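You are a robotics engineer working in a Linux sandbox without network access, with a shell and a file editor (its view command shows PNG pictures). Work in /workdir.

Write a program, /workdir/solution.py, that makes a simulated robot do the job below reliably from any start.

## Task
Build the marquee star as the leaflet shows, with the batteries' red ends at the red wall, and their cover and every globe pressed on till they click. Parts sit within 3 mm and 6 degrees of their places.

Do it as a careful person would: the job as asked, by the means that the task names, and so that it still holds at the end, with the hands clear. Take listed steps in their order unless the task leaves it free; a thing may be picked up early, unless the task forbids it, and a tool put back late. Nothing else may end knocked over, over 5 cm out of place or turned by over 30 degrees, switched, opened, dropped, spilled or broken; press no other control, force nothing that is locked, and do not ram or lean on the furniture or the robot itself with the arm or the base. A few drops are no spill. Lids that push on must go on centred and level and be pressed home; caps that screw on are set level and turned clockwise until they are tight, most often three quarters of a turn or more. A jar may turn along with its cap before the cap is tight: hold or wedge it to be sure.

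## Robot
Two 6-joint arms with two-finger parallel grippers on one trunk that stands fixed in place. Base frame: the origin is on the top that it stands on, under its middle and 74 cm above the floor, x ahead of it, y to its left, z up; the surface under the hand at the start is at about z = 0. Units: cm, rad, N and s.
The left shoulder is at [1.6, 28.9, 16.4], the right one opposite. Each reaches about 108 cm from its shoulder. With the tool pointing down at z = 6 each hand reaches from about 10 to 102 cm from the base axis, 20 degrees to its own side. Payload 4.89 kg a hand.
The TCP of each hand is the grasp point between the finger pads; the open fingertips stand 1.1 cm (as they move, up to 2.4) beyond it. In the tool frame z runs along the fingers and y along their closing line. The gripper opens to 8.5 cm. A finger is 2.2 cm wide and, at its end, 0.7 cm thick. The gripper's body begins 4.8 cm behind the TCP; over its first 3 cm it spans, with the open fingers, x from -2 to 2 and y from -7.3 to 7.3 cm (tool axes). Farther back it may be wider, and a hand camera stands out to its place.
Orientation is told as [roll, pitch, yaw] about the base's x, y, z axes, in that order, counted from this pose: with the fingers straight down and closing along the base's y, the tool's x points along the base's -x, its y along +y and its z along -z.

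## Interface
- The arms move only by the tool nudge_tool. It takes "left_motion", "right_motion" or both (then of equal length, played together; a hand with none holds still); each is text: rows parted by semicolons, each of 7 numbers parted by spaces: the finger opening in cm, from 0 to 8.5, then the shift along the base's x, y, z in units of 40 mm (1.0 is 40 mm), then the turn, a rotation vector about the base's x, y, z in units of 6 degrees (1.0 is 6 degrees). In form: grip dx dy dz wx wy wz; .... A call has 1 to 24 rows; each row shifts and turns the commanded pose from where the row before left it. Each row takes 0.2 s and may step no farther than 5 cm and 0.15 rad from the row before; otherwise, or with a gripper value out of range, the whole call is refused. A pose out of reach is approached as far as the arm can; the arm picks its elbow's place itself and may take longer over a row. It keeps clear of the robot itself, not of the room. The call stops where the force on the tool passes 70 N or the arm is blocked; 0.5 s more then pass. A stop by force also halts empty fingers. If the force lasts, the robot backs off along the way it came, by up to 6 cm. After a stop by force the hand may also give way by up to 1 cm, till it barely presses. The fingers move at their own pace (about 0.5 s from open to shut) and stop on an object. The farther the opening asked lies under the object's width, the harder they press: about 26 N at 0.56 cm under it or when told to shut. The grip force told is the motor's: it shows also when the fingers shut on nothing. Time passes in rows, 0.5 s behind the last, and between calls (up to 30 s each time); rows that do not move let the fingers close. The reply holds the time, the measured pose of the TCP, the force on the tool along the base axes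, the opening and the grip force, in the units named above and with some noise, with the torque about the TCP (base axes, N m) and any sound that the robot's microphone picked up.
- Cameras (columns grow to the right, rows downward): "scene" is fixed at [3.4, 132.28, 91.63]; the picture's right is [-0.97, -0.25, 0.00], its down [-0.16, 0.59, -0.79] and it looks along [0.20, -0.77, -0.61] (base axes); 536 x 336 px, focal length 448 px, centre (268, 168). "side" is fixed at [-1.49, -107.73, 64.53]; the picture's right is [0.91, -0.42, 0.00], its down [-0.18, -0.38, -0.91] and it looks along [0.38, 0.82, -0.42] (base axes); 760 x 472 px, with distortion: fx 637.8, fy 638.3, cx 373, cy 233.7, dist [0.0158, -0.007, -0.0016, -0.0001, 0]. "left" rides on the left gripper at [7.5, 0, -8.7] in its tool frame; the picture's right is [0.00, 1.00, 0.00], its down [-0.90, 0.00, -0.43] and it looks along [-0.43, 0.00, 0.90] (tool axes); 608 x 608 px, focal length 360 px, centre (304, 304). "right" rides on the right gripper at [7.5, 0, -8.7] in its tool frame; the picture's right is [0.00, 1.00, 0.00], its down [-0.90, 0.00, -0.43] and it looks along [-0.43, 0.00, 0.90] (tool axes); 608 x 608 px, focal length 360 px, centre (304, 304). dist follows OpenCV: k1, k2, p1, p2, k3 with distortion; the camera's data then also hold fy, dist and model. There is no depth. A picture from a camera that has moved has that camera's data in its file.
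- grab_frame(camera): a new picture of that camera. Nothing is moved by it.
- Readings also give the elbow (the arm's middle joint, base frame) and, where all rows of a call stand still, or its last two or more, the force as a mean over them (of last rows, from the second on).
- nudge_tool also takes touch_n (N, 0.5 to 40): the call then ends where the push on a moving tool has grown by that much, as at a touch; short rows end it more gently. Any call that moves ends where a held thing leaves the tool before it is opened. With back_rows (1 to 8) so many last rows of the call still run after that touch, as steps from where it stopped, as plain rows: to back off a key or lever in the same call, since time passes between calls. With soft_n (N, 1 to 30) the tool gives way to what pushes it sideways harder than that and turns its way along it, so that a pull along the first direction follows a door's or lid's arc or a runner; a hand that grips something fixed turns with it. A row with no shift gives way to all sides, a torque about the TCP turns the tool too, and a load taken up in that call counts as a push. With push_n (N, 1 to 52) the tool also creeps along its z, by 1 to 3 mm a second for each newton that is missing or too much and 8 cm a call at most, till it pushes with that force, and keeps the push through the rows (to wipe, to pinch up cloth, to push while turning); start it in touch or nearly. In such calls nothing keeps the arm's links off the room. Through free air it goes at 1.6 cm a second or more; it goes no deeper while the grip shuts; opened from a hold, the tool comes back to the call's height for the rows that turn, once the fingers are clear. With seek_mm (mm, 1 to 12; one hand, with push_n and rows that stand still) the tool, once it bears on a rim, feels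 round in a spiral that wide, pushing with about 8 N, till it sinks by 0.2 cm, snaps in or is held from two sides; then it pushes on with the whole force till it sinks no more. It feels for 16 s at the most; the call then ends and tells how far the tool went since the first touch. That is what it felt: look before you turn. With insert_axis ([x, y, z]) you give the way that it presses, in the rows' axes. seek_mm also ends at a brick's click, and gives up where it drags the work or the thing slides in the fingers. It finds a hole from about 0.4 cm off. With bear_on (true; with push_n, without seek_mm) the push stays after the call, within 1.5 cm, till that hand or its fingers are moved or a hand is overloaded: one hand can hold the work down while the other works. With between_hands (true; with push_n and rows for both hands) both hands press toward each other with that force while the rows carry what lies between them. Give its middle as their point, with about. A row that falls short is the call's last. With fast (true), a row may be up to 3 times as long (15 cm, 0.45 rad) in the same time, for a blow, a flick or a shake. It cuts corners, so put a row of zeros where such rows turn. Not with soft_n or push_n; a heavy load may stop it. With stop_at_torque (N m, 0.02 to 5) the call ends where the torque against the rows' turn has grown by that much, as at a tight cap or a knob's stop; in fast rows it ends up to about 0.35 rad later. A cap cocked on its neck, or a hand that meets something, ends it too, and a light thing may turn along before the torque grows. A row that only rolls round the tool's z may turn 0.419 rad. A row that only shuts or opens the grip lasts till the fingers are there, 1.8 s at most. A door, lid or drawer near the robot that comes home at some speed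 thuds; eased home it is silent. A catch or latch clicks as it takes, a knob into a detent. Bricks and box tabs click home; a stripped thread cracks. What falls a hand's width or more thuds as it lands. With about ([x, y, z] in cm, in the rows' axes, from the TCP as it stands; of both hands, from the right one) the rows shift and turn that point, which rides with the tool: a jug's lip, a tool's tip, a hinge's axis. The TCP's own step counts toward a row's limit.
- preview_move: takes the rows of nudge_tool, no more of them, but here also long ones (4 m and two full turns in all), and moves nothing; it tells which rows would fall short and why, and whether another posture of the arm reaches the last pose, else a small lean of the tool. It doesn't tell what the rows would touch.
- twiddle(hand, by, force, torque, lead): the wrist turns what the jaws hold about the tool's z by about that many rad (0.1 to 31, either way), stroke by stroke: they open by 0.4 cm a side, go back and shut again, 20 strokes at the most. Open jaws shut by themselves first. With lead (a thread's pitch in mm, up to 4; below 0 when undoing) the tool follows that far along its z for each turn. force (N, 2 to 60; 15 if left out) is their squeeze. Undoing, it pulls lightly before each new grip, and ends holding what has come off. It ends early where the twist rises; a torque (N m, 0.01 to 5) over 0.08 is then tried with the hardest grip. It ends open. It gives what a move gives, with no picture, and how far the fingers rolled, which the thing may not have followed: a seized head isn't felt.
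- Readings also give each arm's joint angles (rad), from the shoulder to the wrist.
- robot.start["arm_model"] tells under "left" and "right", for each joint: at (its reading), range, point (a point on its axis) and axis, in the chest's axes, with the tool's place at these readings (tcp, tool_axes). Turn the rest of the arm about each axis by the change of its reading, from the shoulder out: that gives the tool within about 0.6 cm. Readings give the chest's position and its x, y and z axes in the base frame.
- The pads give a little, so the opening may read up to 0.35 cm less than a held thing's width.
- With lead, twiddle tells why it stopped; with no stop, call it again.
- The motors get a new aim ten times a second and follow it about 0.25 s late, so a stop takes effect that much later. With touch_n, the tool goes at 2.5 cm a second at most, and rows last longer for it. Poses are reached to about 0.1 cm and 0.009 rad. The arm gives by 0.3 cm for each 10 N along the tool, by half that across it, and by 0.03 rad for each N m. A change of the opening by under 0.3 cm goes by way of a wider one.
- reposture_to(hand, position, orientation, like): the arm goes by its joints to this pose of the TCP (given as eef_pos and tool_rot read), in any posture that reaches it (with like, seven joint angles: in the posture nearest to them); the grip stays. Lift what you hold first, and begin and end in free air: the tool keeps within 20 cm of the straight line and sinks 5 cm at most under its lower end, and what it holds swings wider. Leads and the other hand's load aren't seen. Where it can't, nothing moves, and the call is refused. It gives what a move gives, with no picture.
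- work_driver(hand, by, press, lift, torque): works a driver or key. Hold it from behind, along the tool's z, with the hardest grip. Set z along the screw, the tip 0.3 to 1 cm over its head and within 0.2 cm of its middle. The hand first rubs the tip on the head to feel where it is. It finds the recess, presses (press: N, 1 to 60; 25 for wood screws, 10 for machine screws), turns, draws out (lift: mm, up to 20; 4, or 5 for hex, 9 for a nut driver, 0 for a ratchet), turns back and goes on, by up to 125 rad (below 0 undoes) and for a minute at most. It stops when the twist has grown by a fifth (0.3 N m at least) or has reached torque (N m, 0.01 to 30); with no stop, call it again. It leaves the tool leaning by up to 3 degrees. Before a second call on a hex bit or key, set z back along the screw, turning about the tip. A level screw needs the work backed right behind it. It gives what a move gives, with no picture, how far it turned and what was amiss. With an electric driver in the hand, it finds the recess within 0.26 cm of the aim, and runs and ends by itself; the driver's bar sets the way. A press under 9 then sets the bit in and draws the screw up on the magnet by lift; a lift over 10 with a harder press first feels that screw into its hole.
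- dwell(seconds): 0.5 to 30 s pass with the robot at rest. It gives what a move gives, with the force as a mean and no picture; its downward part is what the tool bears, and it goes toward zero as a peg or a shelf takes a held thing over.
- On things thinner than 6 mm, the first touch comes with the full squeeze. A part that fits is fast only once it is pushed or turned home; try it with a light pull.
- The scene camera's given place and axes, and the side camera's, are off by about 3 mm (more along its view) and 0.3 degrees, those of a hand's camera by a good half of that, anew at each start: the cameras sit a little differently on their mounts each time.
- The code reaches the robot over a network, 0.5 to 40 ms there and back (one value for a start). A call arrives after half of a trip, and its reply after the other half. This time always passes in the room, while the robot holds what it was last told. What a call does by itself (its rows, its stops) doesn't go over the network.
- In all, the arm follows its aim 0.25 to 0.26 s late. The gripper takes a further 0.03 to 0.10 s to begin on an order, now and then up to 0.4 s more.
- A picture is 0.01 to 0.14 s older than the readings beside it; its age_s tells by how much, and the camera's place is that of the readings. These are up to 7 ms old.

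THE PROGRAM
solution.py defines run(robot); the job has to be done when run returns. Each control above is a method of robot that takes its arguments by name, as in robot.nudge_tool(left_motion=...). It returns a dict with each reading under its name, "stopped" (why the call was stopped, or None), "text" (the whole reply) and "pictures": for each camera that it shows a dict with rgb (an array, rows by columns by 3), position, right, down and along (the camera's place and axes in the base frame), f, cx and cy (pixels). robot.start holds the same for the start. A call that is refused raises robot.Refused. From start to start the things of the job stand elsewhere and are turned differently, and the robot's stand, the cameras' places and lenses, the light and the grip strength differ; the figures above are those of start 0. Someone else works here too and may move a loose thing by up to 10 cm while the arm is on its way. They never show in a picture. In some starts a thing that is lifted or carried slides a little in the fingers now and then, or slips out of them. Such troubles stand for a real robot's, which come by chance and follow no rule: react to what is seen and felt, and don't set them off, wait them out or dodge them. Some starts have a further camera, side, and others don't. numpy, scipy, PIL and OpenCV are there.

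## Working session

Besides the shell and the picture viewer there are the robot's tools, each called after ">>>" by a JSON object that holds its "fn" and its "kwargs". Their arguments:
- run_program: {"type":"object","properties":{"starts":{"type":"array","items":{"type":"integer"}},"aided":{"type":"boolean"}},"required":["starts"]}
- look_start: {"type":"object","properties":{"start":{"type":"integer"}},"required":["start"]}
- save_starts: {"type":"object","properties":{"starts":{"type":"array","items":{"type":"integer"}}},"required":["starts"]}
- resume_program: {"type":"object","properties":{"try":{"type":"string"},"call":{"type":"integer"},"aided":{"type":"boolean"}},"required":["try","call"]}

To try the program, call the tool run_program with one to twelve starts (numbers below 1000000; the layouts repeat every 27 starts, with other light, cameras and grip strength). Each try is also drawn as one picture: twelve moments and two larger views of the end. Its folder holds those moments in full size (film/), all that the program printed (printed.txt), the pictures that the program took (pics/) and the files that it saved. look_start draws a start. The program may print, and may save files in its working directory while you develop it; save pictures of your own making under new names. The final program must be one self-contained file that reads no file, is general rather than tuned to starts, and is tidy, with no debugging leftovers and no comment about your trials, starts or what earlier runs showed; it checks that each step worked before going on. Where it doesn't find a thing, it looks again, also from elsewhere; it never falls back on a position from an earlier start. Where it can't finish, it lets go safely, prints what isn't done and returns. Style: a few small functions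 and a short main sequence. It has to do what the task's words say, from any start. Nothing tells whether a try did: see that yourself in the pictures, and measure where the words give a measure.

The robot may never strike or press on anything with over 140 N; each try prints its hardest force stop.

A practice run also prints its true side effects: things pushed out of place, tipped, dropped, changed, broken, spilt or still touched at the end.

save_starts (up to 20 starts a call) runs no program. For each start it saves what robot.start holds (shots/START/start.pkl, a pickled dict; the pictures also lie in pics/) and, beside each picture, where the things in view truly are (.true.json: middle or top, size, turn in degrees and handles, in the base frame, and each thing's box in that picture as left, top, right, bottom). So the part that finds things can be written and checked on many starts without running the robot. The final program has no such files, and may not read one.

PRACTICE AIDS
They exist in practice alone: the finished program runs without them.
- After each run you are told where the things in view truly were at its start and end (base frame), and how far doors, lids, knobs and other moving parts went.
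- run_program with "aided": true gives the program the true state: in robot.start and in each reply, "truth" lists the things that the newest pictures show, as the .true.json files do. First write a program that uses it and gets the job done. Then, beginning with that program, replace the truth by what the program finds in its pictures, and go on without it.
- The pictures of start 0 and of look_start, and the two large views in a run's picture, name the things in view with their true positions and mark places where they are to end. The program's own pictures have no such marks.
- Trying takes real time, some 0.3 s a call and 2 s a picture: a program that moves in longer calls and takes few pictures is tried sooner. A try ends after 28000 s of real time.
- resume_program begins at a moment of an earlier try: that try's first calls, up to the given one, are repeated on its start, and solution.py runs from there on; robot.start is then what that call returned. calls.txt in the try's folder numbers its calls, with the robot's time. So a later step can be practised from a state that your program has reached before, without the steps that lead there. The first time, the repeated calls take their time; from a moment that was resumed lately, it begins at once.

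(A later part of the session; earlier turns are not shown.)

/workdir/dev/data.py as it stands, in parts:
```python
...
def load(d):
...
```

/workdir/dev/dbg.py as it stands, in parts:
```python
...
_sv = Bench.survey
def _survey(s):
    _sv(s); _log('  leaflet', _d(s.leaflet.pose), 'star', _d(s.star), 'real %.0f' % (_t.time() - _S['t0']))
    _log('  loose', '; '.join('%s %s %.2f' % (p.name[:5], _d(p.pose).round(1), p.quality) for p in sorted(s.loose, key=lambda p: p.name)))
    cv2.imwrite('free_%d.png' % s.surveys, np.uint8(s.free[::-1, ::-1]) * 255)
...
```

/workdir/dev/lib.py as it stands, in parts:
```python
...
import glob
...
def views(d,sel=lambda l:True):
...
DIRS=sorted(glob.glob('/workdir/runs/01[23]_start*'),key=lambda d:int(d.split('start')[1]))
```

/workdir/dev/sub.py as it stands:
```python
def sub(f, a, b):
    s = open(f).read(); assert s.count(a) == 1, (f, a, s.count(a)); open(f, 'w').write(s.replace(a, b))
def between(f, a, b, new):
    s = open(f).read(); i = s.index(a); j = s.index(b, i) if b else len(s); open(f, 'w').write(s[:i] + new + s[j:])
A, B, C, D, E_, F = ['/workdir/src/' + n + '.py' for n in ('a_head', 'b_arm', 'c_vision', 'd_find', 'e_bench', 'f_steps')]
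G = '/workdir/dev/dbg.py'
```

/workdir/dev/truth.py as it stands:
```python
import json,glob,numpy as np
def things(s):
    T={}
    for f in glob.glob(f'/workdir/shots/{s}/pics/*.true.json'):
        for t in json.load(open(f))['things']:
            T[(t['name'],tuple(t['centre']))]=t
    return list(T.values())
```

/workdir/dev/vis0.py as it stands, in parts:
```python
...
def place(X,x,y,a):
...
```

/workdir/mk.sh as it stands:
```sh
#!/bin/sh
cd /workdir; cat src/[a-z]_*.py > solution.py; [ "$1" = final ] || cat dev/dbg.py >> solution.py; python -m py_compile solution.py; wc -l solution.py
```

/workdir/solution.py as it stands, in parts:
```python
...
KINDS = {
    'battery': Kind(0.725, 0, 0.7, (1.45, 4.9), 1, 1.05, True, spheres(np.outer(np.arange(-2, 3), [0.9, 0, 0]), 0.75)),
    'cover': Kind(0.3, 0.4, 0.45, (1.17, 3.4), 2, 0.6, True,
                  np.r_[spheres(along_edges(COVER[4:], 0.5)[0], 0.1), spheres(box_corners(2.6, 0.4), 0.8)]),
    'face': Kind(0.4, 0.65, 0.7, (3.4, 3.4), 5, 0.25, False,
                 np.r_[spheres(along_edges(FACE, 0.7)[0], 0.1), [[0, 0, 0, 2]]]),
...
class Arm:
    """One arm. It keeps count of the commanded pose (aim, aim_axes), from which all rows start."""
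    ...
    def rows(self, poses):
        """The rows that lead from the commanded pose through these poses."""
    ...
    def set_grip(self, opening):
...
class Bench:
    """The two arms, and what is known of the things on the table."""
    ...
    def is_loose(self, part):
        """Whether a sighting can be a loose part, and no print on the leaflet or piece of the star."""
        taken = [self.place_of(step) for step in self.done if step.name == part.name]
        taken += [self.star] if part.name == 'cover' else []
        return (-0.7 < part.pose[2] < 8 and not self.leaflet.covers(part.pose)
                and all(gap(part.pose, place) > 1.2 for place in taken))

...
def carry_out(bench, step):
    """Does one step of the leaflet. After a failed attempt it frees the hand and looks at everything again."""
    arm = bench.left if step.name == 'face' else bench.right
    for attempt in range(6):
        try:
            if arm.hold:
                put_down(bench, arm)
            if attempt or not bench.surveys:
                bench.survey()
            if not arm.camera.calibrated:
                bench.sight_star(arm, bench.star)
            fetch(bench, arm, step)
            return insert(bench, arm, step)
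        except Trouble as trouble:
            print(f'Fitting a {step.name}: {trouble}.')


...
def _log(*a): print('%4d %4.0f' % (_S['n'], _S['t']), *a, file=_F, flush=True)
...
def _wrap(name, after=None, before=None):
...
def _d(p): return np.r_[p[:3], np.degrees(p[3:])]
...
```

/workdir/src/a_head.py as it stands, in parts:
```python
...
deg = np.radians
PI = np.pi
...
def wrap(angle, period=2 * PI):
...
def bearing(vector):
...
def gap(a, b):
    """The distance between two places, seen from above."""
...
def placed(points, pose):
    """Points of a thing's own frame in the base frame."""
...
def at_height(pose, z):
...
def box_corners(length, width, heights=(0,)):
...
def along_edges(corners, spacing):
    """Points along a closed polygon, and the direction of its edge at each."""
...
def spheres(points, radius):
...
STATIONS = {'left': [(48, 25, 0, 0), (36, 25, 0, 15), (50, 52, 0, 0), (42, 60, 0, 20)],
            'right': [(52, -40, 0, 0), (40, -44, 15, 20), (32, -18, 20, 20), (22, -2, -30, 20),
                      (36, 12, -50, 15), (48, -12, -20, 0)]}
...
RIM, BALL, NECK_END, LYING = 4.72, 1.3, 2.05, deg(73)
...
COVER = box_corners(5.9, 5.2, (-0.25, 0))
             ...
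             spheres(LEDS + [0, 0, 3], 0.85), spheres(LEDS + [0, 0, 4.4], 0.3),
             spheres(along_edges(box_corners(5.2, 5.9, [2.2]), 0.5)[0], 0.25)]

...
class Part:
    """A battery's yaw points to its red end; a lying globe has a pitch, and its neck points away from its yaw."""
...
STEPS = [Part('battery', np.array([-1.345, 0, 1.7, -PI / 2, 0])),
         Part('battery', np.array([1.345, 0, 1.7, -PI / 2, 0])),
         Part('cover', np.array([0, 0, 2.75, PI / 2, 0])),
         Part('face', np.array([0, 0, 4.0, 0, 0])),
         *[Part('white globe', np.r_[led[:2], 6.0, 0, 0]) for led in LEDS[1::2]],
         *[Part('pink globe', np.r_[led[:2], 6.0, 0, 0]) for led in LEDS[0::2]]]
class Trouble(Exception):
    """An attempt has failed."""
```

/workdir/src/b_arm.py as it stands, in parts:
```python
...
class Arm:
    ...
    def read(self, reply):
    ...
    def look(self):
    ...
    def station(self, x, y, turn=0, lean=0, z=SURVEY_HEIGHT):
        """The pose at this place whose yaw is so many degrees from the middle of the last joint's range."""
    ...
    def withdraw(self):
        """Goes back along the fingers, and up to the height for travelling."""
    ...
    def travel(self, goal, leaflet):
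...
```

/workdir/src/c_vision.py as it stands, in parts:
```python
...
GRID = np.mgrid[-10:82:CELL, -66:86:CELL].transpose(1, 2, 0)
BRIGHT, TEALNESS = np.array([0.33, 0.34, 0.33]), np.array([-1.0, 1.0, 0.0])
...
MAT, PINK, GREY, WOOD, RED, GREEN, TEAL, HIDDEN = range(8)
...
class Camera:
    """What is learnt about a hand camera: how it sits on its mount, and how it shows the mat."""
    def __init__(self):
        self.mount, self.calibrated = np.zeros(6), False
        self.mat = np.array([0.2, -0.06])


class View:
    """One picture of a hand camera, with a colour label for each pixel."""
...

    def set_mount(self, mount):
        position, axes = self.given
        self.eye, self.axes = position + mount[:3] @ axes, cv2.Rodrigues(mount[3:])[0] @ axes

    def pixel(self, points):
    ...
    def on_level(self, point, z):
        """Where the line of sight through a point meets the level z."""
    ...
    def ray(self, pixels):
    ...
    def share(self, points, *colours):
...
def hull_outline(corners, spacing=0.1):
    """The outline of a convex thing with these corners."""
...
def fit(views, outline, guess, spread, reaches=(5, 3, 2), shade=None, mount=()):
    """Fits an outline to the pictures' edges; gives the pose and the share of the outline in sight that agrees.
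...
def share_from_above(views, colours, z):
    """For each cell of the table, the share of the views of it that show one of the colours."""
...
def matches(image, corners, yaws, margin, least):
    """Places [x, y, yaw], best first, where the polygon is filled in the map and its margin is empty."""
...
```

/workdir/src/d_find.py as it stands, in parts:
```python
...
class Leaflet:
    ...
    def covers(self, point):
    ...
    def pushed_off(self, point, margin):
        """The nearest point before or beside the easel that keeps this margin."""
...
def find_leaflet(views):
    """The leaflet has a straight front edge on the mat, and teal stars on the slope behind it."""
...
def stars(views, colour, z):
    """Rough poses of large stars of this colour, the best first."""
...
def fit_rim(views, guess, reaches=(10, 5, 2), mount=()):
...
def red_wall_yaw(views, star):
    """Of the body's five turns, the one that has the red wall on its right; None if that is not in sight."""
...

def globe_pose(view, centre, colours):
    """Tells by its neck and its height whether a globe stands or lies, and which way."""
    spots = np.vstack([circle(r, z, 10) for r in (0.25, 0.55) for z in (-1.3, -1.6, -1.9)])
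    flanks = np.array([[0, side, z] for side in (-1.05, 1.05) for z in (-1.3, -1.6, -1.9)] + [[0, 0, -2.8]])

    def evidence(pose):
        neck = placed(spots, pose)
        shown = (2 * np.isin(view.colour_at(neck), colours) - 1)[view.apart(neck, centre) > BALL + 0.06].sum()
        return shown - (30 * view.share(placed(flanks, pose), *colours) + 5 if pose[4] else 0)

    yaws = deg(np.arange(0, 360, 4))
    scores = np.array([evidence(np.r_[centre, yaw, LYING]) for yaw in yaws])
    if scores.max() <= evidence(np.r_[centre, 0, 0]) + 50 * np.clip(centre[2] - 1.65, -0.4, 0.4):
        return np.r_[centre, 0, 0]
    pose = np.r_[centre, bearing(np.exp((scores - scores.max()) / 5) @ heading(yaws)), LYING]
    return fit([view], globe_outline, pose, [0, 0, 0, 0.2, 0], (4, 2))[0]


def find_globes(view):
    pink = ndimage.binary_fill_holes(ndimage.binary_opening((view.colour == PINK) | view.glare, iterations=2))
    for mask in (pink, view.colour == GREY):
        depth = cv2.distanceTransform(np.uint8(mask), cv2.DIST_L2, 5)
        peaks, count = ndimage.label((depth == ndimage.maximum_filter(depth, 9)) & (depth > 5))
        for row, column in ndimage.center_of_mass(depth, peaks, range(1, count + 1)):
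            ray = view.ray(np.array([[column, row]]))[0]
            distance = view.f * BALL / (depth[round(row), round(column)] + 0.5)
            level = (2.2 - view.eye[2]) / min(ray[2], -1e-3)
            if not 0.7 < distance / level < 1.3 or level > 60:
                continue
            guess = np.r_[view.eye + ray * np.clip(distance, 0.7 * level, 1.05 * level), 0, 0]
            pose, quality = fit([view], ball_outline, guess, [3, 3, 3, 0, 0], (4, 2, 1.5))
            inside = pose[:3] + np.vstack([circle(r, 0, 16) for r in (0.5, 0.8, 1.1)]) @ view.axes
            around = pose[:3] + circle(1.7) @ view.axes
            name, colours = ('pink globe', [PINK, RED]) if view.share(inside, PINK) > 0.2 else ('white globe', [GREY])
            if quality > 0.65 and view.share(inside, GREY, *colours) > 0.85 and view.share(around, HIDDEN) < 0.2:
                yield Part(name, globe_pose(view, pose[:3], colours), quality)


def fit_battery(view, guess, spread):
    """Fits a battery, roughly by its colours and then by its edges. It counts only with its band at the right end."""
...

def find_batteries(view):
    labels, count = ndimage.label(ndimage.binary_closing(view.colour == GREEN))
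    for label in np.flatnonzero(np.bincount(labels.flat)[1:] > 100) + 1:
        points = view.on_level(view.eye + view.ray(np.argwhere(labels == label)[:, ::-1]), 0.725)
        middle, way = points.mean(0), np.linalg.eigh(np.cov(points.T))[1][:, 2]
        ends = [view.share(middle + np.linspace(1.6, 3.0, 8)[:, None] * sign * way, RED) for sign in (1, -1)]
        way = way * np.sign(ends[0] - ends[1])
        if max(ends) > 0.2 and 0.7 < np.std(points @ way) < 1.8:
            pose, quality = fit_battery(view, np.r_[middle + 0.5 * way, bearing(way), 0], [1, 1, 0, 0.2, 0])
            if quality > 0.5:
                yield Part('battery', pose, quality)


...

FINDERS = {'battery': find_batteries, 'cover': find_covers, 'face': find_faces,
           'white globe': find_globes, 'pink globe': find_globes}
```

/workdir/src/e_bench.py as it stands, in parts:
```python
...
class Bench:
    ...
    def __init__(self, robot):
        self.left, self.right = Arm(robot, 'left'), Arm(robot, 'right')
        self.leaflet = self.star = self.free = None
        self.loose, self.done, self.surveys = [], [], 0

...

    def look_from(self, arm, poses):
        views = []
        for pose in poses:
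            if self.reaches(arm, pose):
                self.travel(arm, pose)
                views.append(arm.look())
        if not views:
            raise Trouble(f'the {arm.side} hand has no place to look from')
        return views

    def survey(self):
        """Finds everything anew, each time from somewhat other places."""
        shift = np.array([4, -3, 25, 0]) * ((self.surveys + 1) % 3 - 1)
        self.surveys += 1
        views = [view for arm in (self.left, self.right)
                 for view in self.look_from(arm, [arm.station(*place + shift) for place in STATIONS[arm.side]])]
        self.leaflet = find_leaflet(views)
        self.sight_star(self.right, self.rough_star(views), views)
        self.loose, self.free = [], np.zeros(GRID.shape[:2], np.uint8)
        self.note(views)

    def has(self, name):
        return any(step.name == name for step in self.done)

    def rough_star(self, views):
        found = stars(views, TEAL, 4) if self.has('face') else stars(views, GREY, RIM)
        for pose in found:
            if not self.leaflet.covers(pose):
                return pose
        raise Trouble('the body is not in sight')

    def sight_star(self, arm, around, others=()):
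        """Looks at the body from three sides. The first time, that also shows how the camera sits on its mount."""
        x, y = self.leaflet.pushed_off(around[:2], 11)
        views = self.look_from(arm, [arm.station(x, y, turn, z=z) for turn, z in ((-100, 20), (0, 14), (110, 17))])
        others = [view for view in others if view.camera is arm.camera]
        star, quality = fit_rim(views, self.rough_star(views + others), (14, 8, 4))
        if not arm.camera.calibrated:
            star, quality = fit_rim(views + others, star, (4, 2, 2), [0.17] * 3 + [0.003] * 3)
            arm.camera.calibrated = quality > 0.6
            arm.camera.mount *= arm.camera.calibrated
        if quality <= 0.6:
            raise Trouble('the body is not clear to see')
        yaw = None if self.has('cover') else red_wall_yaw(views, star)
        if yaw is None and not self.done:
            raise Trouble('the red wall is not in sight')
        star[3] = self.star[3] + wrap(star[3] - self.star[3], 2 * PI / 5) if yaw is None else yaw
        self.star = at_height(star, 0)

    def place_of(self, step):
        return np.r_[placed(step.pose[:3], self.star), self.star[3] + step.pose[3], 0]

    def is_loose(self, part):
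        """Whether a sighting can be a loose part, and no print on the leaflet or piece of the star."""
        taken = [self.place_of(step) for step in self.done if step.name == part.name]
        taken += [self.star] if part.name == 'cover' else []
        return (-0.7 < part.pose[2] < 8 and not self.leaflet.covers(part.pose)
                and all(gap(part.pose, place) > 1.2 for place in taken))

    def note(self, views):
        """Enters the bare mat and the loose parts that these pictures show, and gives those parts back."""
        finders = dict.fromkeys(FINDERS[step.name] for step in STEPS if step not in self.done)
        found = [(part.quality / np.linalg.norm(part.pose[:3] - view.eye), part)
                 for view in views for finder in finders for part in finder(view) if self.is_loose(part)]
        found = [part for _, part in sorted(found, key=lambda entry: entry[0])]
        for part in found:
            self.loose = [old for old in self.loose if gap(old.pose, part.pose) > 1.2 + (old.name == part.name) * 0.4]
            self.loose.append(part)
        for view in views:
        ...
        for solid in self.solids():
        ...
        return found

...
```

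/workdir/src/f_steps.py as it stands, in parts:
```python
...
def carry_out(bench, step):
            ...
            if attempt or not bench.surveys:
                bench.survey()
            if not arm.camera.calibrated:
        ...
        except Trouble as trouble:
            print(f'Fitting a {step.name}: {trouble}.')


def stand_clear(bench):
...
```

View /workdir/v/a.png

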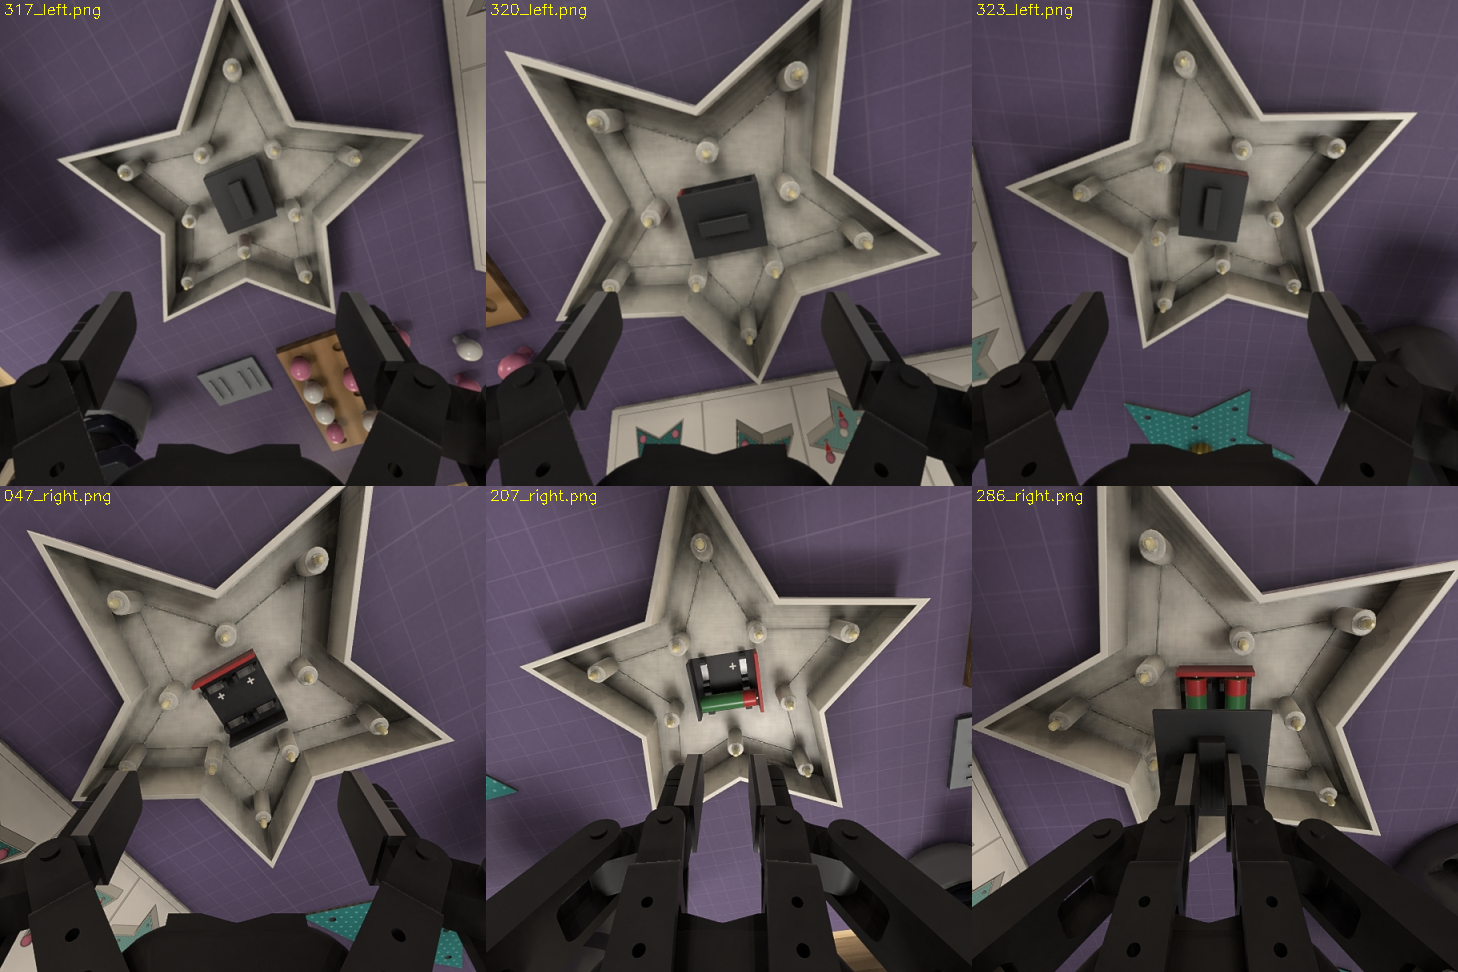

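```bash
cd /workdir && cat dev/data.py | head -40; cat > dev/t10.py <<'E'
exec(open('/workdir/dev/lib.py').read())
import json
def pv(f,cam,op=8.5):
    j=json.load(open(f[:-4]+'.json')); j['rgb']=cv2.imread(f)[:,:,::-1].copy(); return View(j,cam,op)
P='/workdir/runs/024_start62/pics/%03d_left.png'
for tri in ((317,320,323),(375,378,381),(432,435,438),(489,493,496)):
  for reaches in ((4,2,2),(10,6,3,2,2),(14,8,4,2,2)):
    cam=Camera(); V=[pv(P%k,cam) for k in tri]
    g=stars(V,GREY,RIM)[0]
    s,q0=fit_rim(V,g,(14,8,4))
    s,q=fit_rim(V,s,reaches,[0.17]*3+[0.003]*3)
    print(tri,reaches,s,'%.2f %.2f'%(q0,q),cam.mount*[1,1,1,57,57,57])
  cam=Camera(); V=[pv(P%k,cam) for k in tri]
  s,q=fit_rim(V,g,(14,8,4,2,2),[0.17]*3+[0.003]*3); print('  direct',s,'%.2f'%q,cam.mount*[1,1,1,57,57,57])
E
python dev/t10.py
```

```text
import glob,json,pickle,cv2,numpy as np,re
def load(d):
    LOG=pickle.load(open(d+'/log.pkl','rb'))
    fs=sorted([f for f in glob.glob(d+'/pics/*.png') if int(f.split('/')[-1].split('_')[0])>0],key=lambda f:int(f.split('/')[-1].split('_')[0]))
    assert len(fs)==len(LOG),(d,len(fs),len(LOG))
    for f,l in zip(fs,LOG):
        l['file']=f; l['pic']={k:np.array(v) for k,v in json.load(open(f[:-3]+'json')).items()}
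    return LOG
def pic(l):
    return dict(l['pic'],rgb=cv2.imread(l['file'])[...,::-1].copy())
(317, 320, 323) (4, 2, 2) [30.439 21.297  4.72   1.192  0.   ] 0.37 0.45 [ 0.101 -0.061  0.093  0.002  0.153  0.085]
(317, 320, 323) (10, 6, 3, 2, 2) [30.74  21.335  4.72   1.192  0.   ] 0.37 0.97 [ 0.284 -0.194  0.011 -0.009 -0.003  0.039]
(317, 320, 323) (14, 8, 4, 2, 2) [30.74  21.335  4.72   1.192  0.   ] 0.37 0.97 [ 0.284 -0.194  0.011 -0.009 -0.003  0.04 ]
  direct [30.74  21.335  4.72   1.192  0.   ] 0.97 [ 0.283 -0.194  0.011 -0.009 -0.006  0.046]
(375, 378, 381) (4, 2, 2) [30.427 21.299  4.72   1.192  0.   ] 0.42 0.44 [ 0.085 -0.076  0.069  0.075  0.106  0.059]
(375, 378, 381) (10, 6, 3, 2, 2) [30.722 21.334  4.72   1.192  0.   ] 0.42 0.98 [ 0.297 -0.225  0.004  0.077  0.024  0.061]
(375, 378, 381) (14, 8, 4, 2, 2) [30.722 21.334  4.72   1.192  0.   ] 0.42 0.98 [ 0.297 -0.225  0.004  0.077  0.024  0.061]
  direct [30.722 21.334  4.72   1.192  0.   ] 0.98 [ 0.296 -0.226  0.004  0.077  0.021  0.067]
(432, 435, 438) (4, 2, 2) [30.451 21.303  4.72   1.192  0.   ] 0.39 0.43 [ 0.122 -0.051  0.085 -0.033  0.128  0.075]
(432, 435, 438) (10, 6, 3, 2, 2) [30.735 21.342  4.72   1.192  0.   ] 0.39 0.96 [ 0.269 -0.2    0.004  0.011 -0.055 -0.003]
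(432, 435, 438) (14, 8, 4, 2, 2) [30.735 21.342  4.72   1.192  0.   ] 0.39 0.96 [ 0.269 -0.2    0.004  0.011 -0.055 -0.003]
  direct [30.735 21.342  4.72   1.192  0.   ] 0.96 [ 0.268 -0.2    0.004  0.011 -0.058  0.004]
(489, 493, 496) (4, 2, 2) [30.719 21.333  4.72   1.193  0.   ] 0.28 0.97 [ 0.339 -0.196  0.006  0.006  0.109  0.11 ]
(489, 493, 496) (10, 6, 3, 2, 2) [30.719 21.333  4.72   1.193  0.   ] 0.28 0.97 [ 0.339 -0.196  0.006  0.006  0.11   0.111]
(489, 493, 496) (14, 8, 4, 2, 2) [30.718 21.333  4.72   1.193  0.   ] 0.28 0.97 [ 0.339 -0.196  0.006  0.006  0.11   0.11 ]
  direct [30.718 21.333  4.72   1.193  0.   ] 0.97 [ 0.339 -0.196  0.006  0.006  0.109  0.113]
```

```bash
cd /workdir && cat > dev/t11.py <<'E'
exec(open('/workdir/dev/lib.py').read())
from truth import things
for d in DIRS:
    n=int(d.split('start')[1])
    L=views(d,lambda l:l['side']=='right')
    t=[t for t in things(n%27) if t['name']=='battery cover'][0]
    pose=np.r_[t['centre'][:2],0.3,deg(t['yaw']),0]
    pts=placed(np.array([[x,y,0] for x in (-2,-1,0,1,2) for y in (-1.8,1.8)]),pose)
    out=[]
    for l in L:
        v=l['view']
        if v.share(pts,HIDDEN)>0: continue
        b=v.rgb.sum(2); m=np.median(b[v.painted==MAT]); px=np.int32(v.pixel(pts))
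        out.append('%.2f'%(np.median(b[px[:,1],px[:,0]])/m))
    print(n,' '.join(out))
E
python dev/t11.py
```

```text
1 0.70 0.66 0.61 0.85 0.54
2 0.52 0.69 0.66 0.60 0.54 0.69
4 0.65 0.71 0.64 0.63 0.74 0.76 0.72
5 0.67 0.49 0.48 0.47
7 0.53 0.58 0.73 0.59 0.74
10 0.34 0.49 0.46 0.50 0.51 0.51
12 0.65 0.55 0.49 0.47 0.41 0.60
15 0.87 0.84 0.63 0.85 0.74
16 0.83 0.70 0.77 0.88
17 0.44 0.51 0.56 0.36 0.50
18 0.84 0.64 0.80 0.71
19 0.64 0.74 0.51 0.52 0.47 0.50
25 1.12 0.78 0.51 0.64 0.83 0.85 0.78
26 0.52 0.54 0.59 0.75 0.72 0.60 0.65
```

```bash
cd /workdir && rm -rf dev/src_024 && cp -r src dev/src_024 && python - <<'E'
exec(open('dev/sub.py').read())
sub(A,"""             spheres(along_edges(box_corners(5.2, 5.9, [2.2]), 0.5)[0], 0.25)]""",
"""             spheres(np.mgrid[-2.4:2.5:0.4, -2.8:2.9:5.6, 2.2:2.3].reshape(3, -1).T, 0.25)]""")
sub(C,"""    def set_mount(self, mount):""","""    def dim(self):
        \"\"\"The same view, with only its dark grey labelled grey.\"\"\"
        view, brightness = copy.copy(self), self.rgb.sum(2)
        light = brightness > 1.3 * np.percentile(brightness[(self.painted == MAT) | (brightness == brightness.min())], 50)
        view.colour = np.where(light & (self.colour == GREY), MAT, self.colour).astype(np.uint8)
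        return view

    def set_mount(self, mount):""")
E
grep -n "camera.mat" src/*.py
```

```text
src/c_vision.py:33:        purple = (abs(tint - camera.mat) < [0.11, 0.13]).all(2)
src/c_vision.py:35:            camera.mat = np.median(tint[purple], axis=0)
src/c_vision.py:36:        misses = [((tint - np.float32(camera.mat + shift)) ** 2).sum(2) for _, *shift in TINTS]
```

```bash
cd /workdir && python - <<'E'
exec(open('dev/sub.py').read())
sub(C,"""        self.mat = np.array([0.2, -0.06])""","""        self.mat, self.brightness = np.array([0.2, -0.06]), 250""")
sub(C,"""            camera.mat = np.median(tint[purple], axis=0)""","""            camera.mat, camera.brightness = np.median(tint[purple], axis=0), np.median(self.rgb[purple].sum(1))""")
between(C,"    def dim(self):","    def set_mount","""    def dim(self):
        \"\"\"The same view, in which light grey counts as the mat.\"\"\"
        view = copy.copy(self)
        light = (self.colour == GREY) & (self.rgb.sum(2) > 1.3 * self.camera.brightness)
        view.colour = np.uint8(np.where(light, MAT, self.colour))
        return view

""")
sub(D,"def globe_pose(view, centre, colours):","def globe_pose(view, centre, colours, floor):")
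sub(D,"np.clip(centre[2] - 1.65, -0.4, 0.4)","np.clip(centre[2] - floor - 1.65, -0.4, 0.4)")
sub(D,"""def find_globes(view):
""","""def find_globes(view, raised):
    floor = 4 * raised
""")
sub(D,"level = (2.2 - view.eye[2])","level = (floor + 2.2 - view.eye[2])")
sub(D,"""            if quality > 0.65 and view.share(inside, GREY, *colours) > 0.85 and view.share(around, HIDDEN) < 0.2:
                yield Part(name, globe_pose(view, pose[:3], colours), quality)""",
"""            whole = view.share(inside, GREY, *colours) > 0.85 and view.share(around, HIDDEN) < 0.2
            if whole and quality > 0.65 and (pose[2] > 4.4) == raised:
                yield Part(name, globe_pose(view, pose[:3], colours, floor), quality)""")
between(D,"def find_batteries","FINDERS =",'''def find_batteries(view, raised):
    labels, count = ndimage.label(ndimage.binary_closing(view.colour == GREEN))
    for label in np.flatnonzero(np.bincount(labels.flat)[1:] > 100) + 1:
        points = view.on_level(view.eye + view.ray(np.argwhere(labels == label)[:, ::-1]), 2.2 if raised else 0.725)
        middle, way = points.mean(0), np.linalg.eigh(np.cov(points.T))[1][:, 2]
        ends = [view.share(middle + np.linspace(1.6, 3.0, 8)[:, None] * sign * way, RED) for sign in (1, -1)]
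        way = way * np.sign(ends[0] - ends[1])
        if max(ends) > 0.2 and 0.7 < np.std(points @ way) < 1.8:
            guess = np.r_[middle + 0.5 * way, bearing(way), 0]
            pose, quality = fit_battery(view, guess, [1, 1, raised, 0.2, 0.15 * raised])
            if quality > 0.5:
                yield Part('battery', np.r_[pose[:4], 0], quality)


def find_covers(view, raised):
    z, spread = 2.4 if raised else 0.3, [1, 1, 0.5, 0.2, 0.15 * raised, 0.15 * raised]
    dark = share_from_above([view.dim()], [GREY], z)
    for x, y, yaw in matches(dark, COVER[4:], deg(np.arange(0, 180, 10)), 0.8, 0.5)[:3]:
        fits = [fit([view], hull_outline(COVER), [x, y, z, yaw + turn, 0, 0], spread, (8, 4, 2)) for turn in (0, PI / 2)]
        pose, quality = max(fits, key=lambda result: result[1])
        whole = view.share(placed(along_edges(COVER[4:], 0.3)[0], pose), HIDDEN) < 0.25
        if whole and quality > (0.7 if raised else 0.87):
            yield Part('cover', np.r_[pose[:4], 0], quality)


def find_faces(view, raised):
    for guess in stars([view], TEAL, 4.4 if raised else 0.4)[:1]:
        spread = [1, 1, 0.5, 0.1, 0.1 * raised, 0.1 * raised]
        pose, quality = fit([view], face_outline, np.r_[guess, 0], spread, (10, 5, 2), TEALNESS)
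        if quality > 0.7:
            yield Part('face', np.r_[pose[:4], 0], quality)


''')
sub(D,"""FINDERS = {""","""# Each gives the parts that one picture shows: those on the table, or those that lie raised on something else
FINDERS = {""")

between(E_,"    def look_from","    def has(self",'''    def look_from(self, arm, poses):
        arm.withdraw()
        arm.grip = 0 if arm.hold else 8.5
        views = []
        for pose in poses:
            if self.reaches(arm, pose):
                self.travel(arm, pose)
                views.append(arm.look())
        if not views:
            raise Trouble(f'the {arm.side} hand has no place to look from')
        return views

    def survey(self, busy):
        """Finds everything anew, each time from somewhat other places, and after trouble also where it arose."""
        shift = np.array([4, -3, 25, 0]) * ((self.surveys + 1) % 3 - 1)
        places = {arm: [arm.station(*place + shift) for place in STATIONS[arm.side]] for arm in (self.left, self.right)}
        places[busy] += [busy.station(*busy.aim[:2], turn) for turn in (-90, 90) if self.surveys]
        self.surveys += 1
        views = [view for arm in places for view in self.look_from(arm, places[arm])]
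        self.leaflet = find_leaflet(views)
        views += self.sight_star(self.right, self.rough_star(views), views)
        self.loose, self.free = [], np.zeros(GRID.shape[:2], np.uint8)
        self.note(views)

''')
between(E_,"    def rough_star","    def place_of",'''    def rough_star(self, views):
        """The body, bare or with the face on it. Once found, it can only be at or near its last place."""
        for pose in stars(views, GREY, RIM) + stars(views, TEAL, 4):
            if not self.leaflet.covers(pose) and (self.star is None or gap(pose, self.star) < 13):
                return pose
        if self.star is None:
            raise Trouble('the body is not in sight')
        return self.star

    def sight_star(self, arm, around, others=()):
        """Looks at the body from three sides. The first time, that also shows how the camera sits on its mount."""
        x, y = self.leaflet.pushed_off(around[:2], 11)
        views = self.look_from(arm, [arm.station(x, y, turn, z=z) for turn, z in ((-100, 20), (0, 14), (110, 17))])
        both = views + [view for view in others if view.camera is arm.camera]
        mount = [] if arm.camera.calibrated else [0.17] * 3 + [0.003] * 3
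        star, quality = fit_rim(both if mount else views, self.rough_star(both), (14, 8, 4, 2, 2), mount)
        yaw = None if self.has('cover') else red_wall_yaw(views, star)
        if quality > 0.6 and (yaw is not None or self.done):
            star[3] = self.star[3] + wrap(star[3] - self.star[3], 2 * PI / 5) if yaw is None else yaw
            self.star, arm.camera.calibrated = at_height(star, 0), True
        elif mount:
            arm.camera.mount = np.zeros(6)
            raise Trouble('the body is not clear to see')
        return views

''')
sub(E_,"""        taken += [self.star] if part.name == 'cover' else []
""","""        taken += [self.star] if part.name == 'cover' != self.sought else []
""")
between(E_,"        finders = dict.fromkeys","        found = [part for _",'''        finders = {(FINDERS[step.name], False) for step in STEPS if step not in self.done}
        found = [(part.quality / np.linalg.norm(part.pose[:3] - view.eye), part)
                 for finder, raised in [*finders, *[(FINDERS[name], True) for name in self.strayed]]
                 for view in views for part in finder(view, raised) if self.is_loose(part)]
''')
sub(E_,"part.name == 'cover' != self.sought","part.name == 'cover' and 'cover' not in self.strayed")
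sub(E_,"self.loose, self.done, self.surveys = [], [], 0","self.loose, self.done, self.strayed, self.surveys = [], [], set(), 0")
sub(F,"bench.survey()","bench.survey(arm)")
sub(F,"""            print(f'Fitting a {step.name}: {trouble}.')
""","""            print(f'Fitting a {step.name}: {trouble}.')
            bench.strayed.add(step.name)
""")
sub(G,"def _survey(s):\n    _sv(s);","def _survey(s, b):\n    _sv(s, b);")
E
grep -n "has(" src/*.py
```

```text
src/e_bench.py:53:    def has(self, name):
src/e_bench.py:72:        yaw = None if self.has('cover') else red_wall_yaw(views, star)
```

```bash
cd /workdir && python - <<'E'
exec(open('dev/sub.py').read())
between(E_,"    def has(self","    def rough_star","")
sub(E_,"yaw = None if self.has('cover') else red_wall_yaw(views, star)","yaw = red_wall_yaw(views, star) if len(self.done) < 3 else None")
sub(E_,"(yaw is not None or self.done)","(yaw is not None or self.star is not None)")
sub(E_,"self.loose, self.done, self.strayed, self.surveys = [], [], set(), 0","self.loose, self.done, self.surveys = [], [], 0\n        self.strayed = []  # the names of parts that may have fallen onto something")
sub(E_,"if step.name == part.name]","if KINDS[step.name] is KINDS[part.name]]")
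sub(F,"            bench.strayed.add(step.name)\n","            bench.strayed = [step.name]\n")
sub(F,"""    for attempt in range(6):
        try:
            if arm.hold:""","""    bench.strayed = []
    for attempt in range(6):
        try:
            if arm.hold:""")
E
cat > dev/fault.py <<'E'

# ---- fault injection
import random as _r
del STEPS[10:], STEPS[6:9]
_FT = dict(mode=None, when=0)
def _plan(b, s):
    if not _FT.get('rng'): _FT['rng'] = _r.Random(float(sum(b.left.robot.start['pictures']['scene']['position'])))
    _FT['mode'] = _FT['rng'].choice(['way', 'way', 'over', 'over', 'low']); _FT['when'] = _FT['rng'].uniform(0.45, 1); _FT['step'] = s
    _log('FAULT planned', _FT['mode'])
_wrap('carry_out', before=_plan)
def _drop(a):
    _FT['mode'] = None; _log('FAULT drop', a.pos)
    h, a.hold = a.hold, None; a.set_grip(a.opening + 0.8); a.hold = h; a.set_grip(0)
_wrap('press', before=lambda a, s, k: _drop(a) if _FT['mode'] in ('over', 'way') else None)
_wrap('lower', before=lambda a, s, k: _drop(a) if _FT['mode'] == 'low' else None)
_rows = Arm.rows
def _frows(s, poses):
    out = _rows(s, poses)
    if _FT.get('now'):
        _FT['now'] = False; k = list(out)[0]; rows = [r.split() for r in out[k].split(';')]; i = int(_FT['when'] * (len(rows) - 4))
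        for r in rows[i:i + 2]: r[0] = '%.2f' % (s.opening + 0.8)
        out[k] = '; '.join(' '.join(r) for r in rows); _log('FAULT drop on the way', poses[i][:3])
    return out
Arm.rows = _frows
_send = Arm.send
def _fsend(s, poses, **o):
    if _FT['mode'] == 'way' and s.hold and s.hold.ready and len(poses) > 8 and min(p[2] for p in poses) > 11: _FT['mode'] = None; _FT['now'] = True
    return _send(s, poses, **o)
Arm.send = _fsend
E
./mk.sh; cat dev/fault.py >> solution.py; python -m py_compile solution.py; python -m pyflakes solution.py 2>/dev/null | head
```

```text
1133 solution.py
```

```bash
cd /workdir && python - <<'E'
s=open('dev/fault.py').read()
s+='''
_note = Bench.note
def _fnote(s, views):
    r = _note(s, views)
    if s.strayed:
        key = s.strayed[0].split()[0]
        _log('  seen', '; '.join('%s %.2f' % (_d(p.pose).round(1), p.quality) for p in r if p.name == s.strayed[0] and (p.pose[2] > 3.5 or 'globe' not in p.name or p.pose[4]))[-500:])
        _log('  truth', '; '.join('%s %s' % (t.get('centre'), {k: t[k] for k in ('yaw', 'tilt') if k in t}) for t in _S['truth'] if key in t['name'] and ('globe' not in t['name'] or t.get('tilt') or t['centre'][2] > 3))[:500])
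    return r
Bench.note = _fnote
'''
open('dev/fault.py','w').write(s)
E
cat dev/truth.py | head -30; ./mk.sh; cat dev/fault.py >> solution.py; python -m py_compile solution.py; ls shots/0/pics; head -c 900 shots/0/pics/000_right.true.json
```

```text
import json,glob,numpy as np
def things(s):
    T={}
    for f in glob.glob(f'/workdir/shots/{s}/pics/*.true.json'):
        for t in json.load(open(f))['things']:
            T[(t['name'],tuple(t['centre']))]=t
    return list(T.values())
1133 solution.py
000_left.json
000_left.png
000_left.true.json
000_right.json
000_right.png
000_right.true.json
000_scene.json
000_scene.png
000_scene.true.json
000_side.json
000_side.png
000_side.true.json
{"time_s": 0.0, "things": [{"name": "marquee star", "centre": [31.8, 16.0, 2.4], "size": [29.5, 28.0, 4.7], "yaw": -95.0, "tilt": 0, "foot_top_z": [0.0, 4.7]}, {"name": "star face", "centre": [38.6, 56.2, 0.9], "size": [27.4, 26.0, 1.7], "yaw": -85.0, "tilt": 0, "foot_top_z": [0.0, 1.7]}, {"name": "green battery", "centre": [23.9, -26.6, 0.7], "size": [4.9, 1.4, 1.5], "yaw": -60.0, "tilt": 0, "foot_top_z": [0.0, 1.5]}, {"name": "green battery", "centre": [47.3, -20.2, 0.7], "size": [4.9, 1.4, 1.5], "yaw": -78.0, "tilt": 0, "foot_top_z": [0.0, 1.5], "box": [442, 115, 510, 147]}, {"name": "battery cover", "centre": [10.3, -16.7, 0.5], "size": [5.9, 5.2, 1.0], "yaw": 11.0, "tilt": 0, "foot_top_z": [0.0, 1.1]}, {"name": "pink globe", "centre": [31.8, -6.7, 2.2], "size": [2.5, 2.5, 3.3], "yaw": -86.0, "tilt": 0, "foot_top_z": [0.6, 3.9]}, {"name": "white globe", "centre": [32.1, -11.5, 2.2], 
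```

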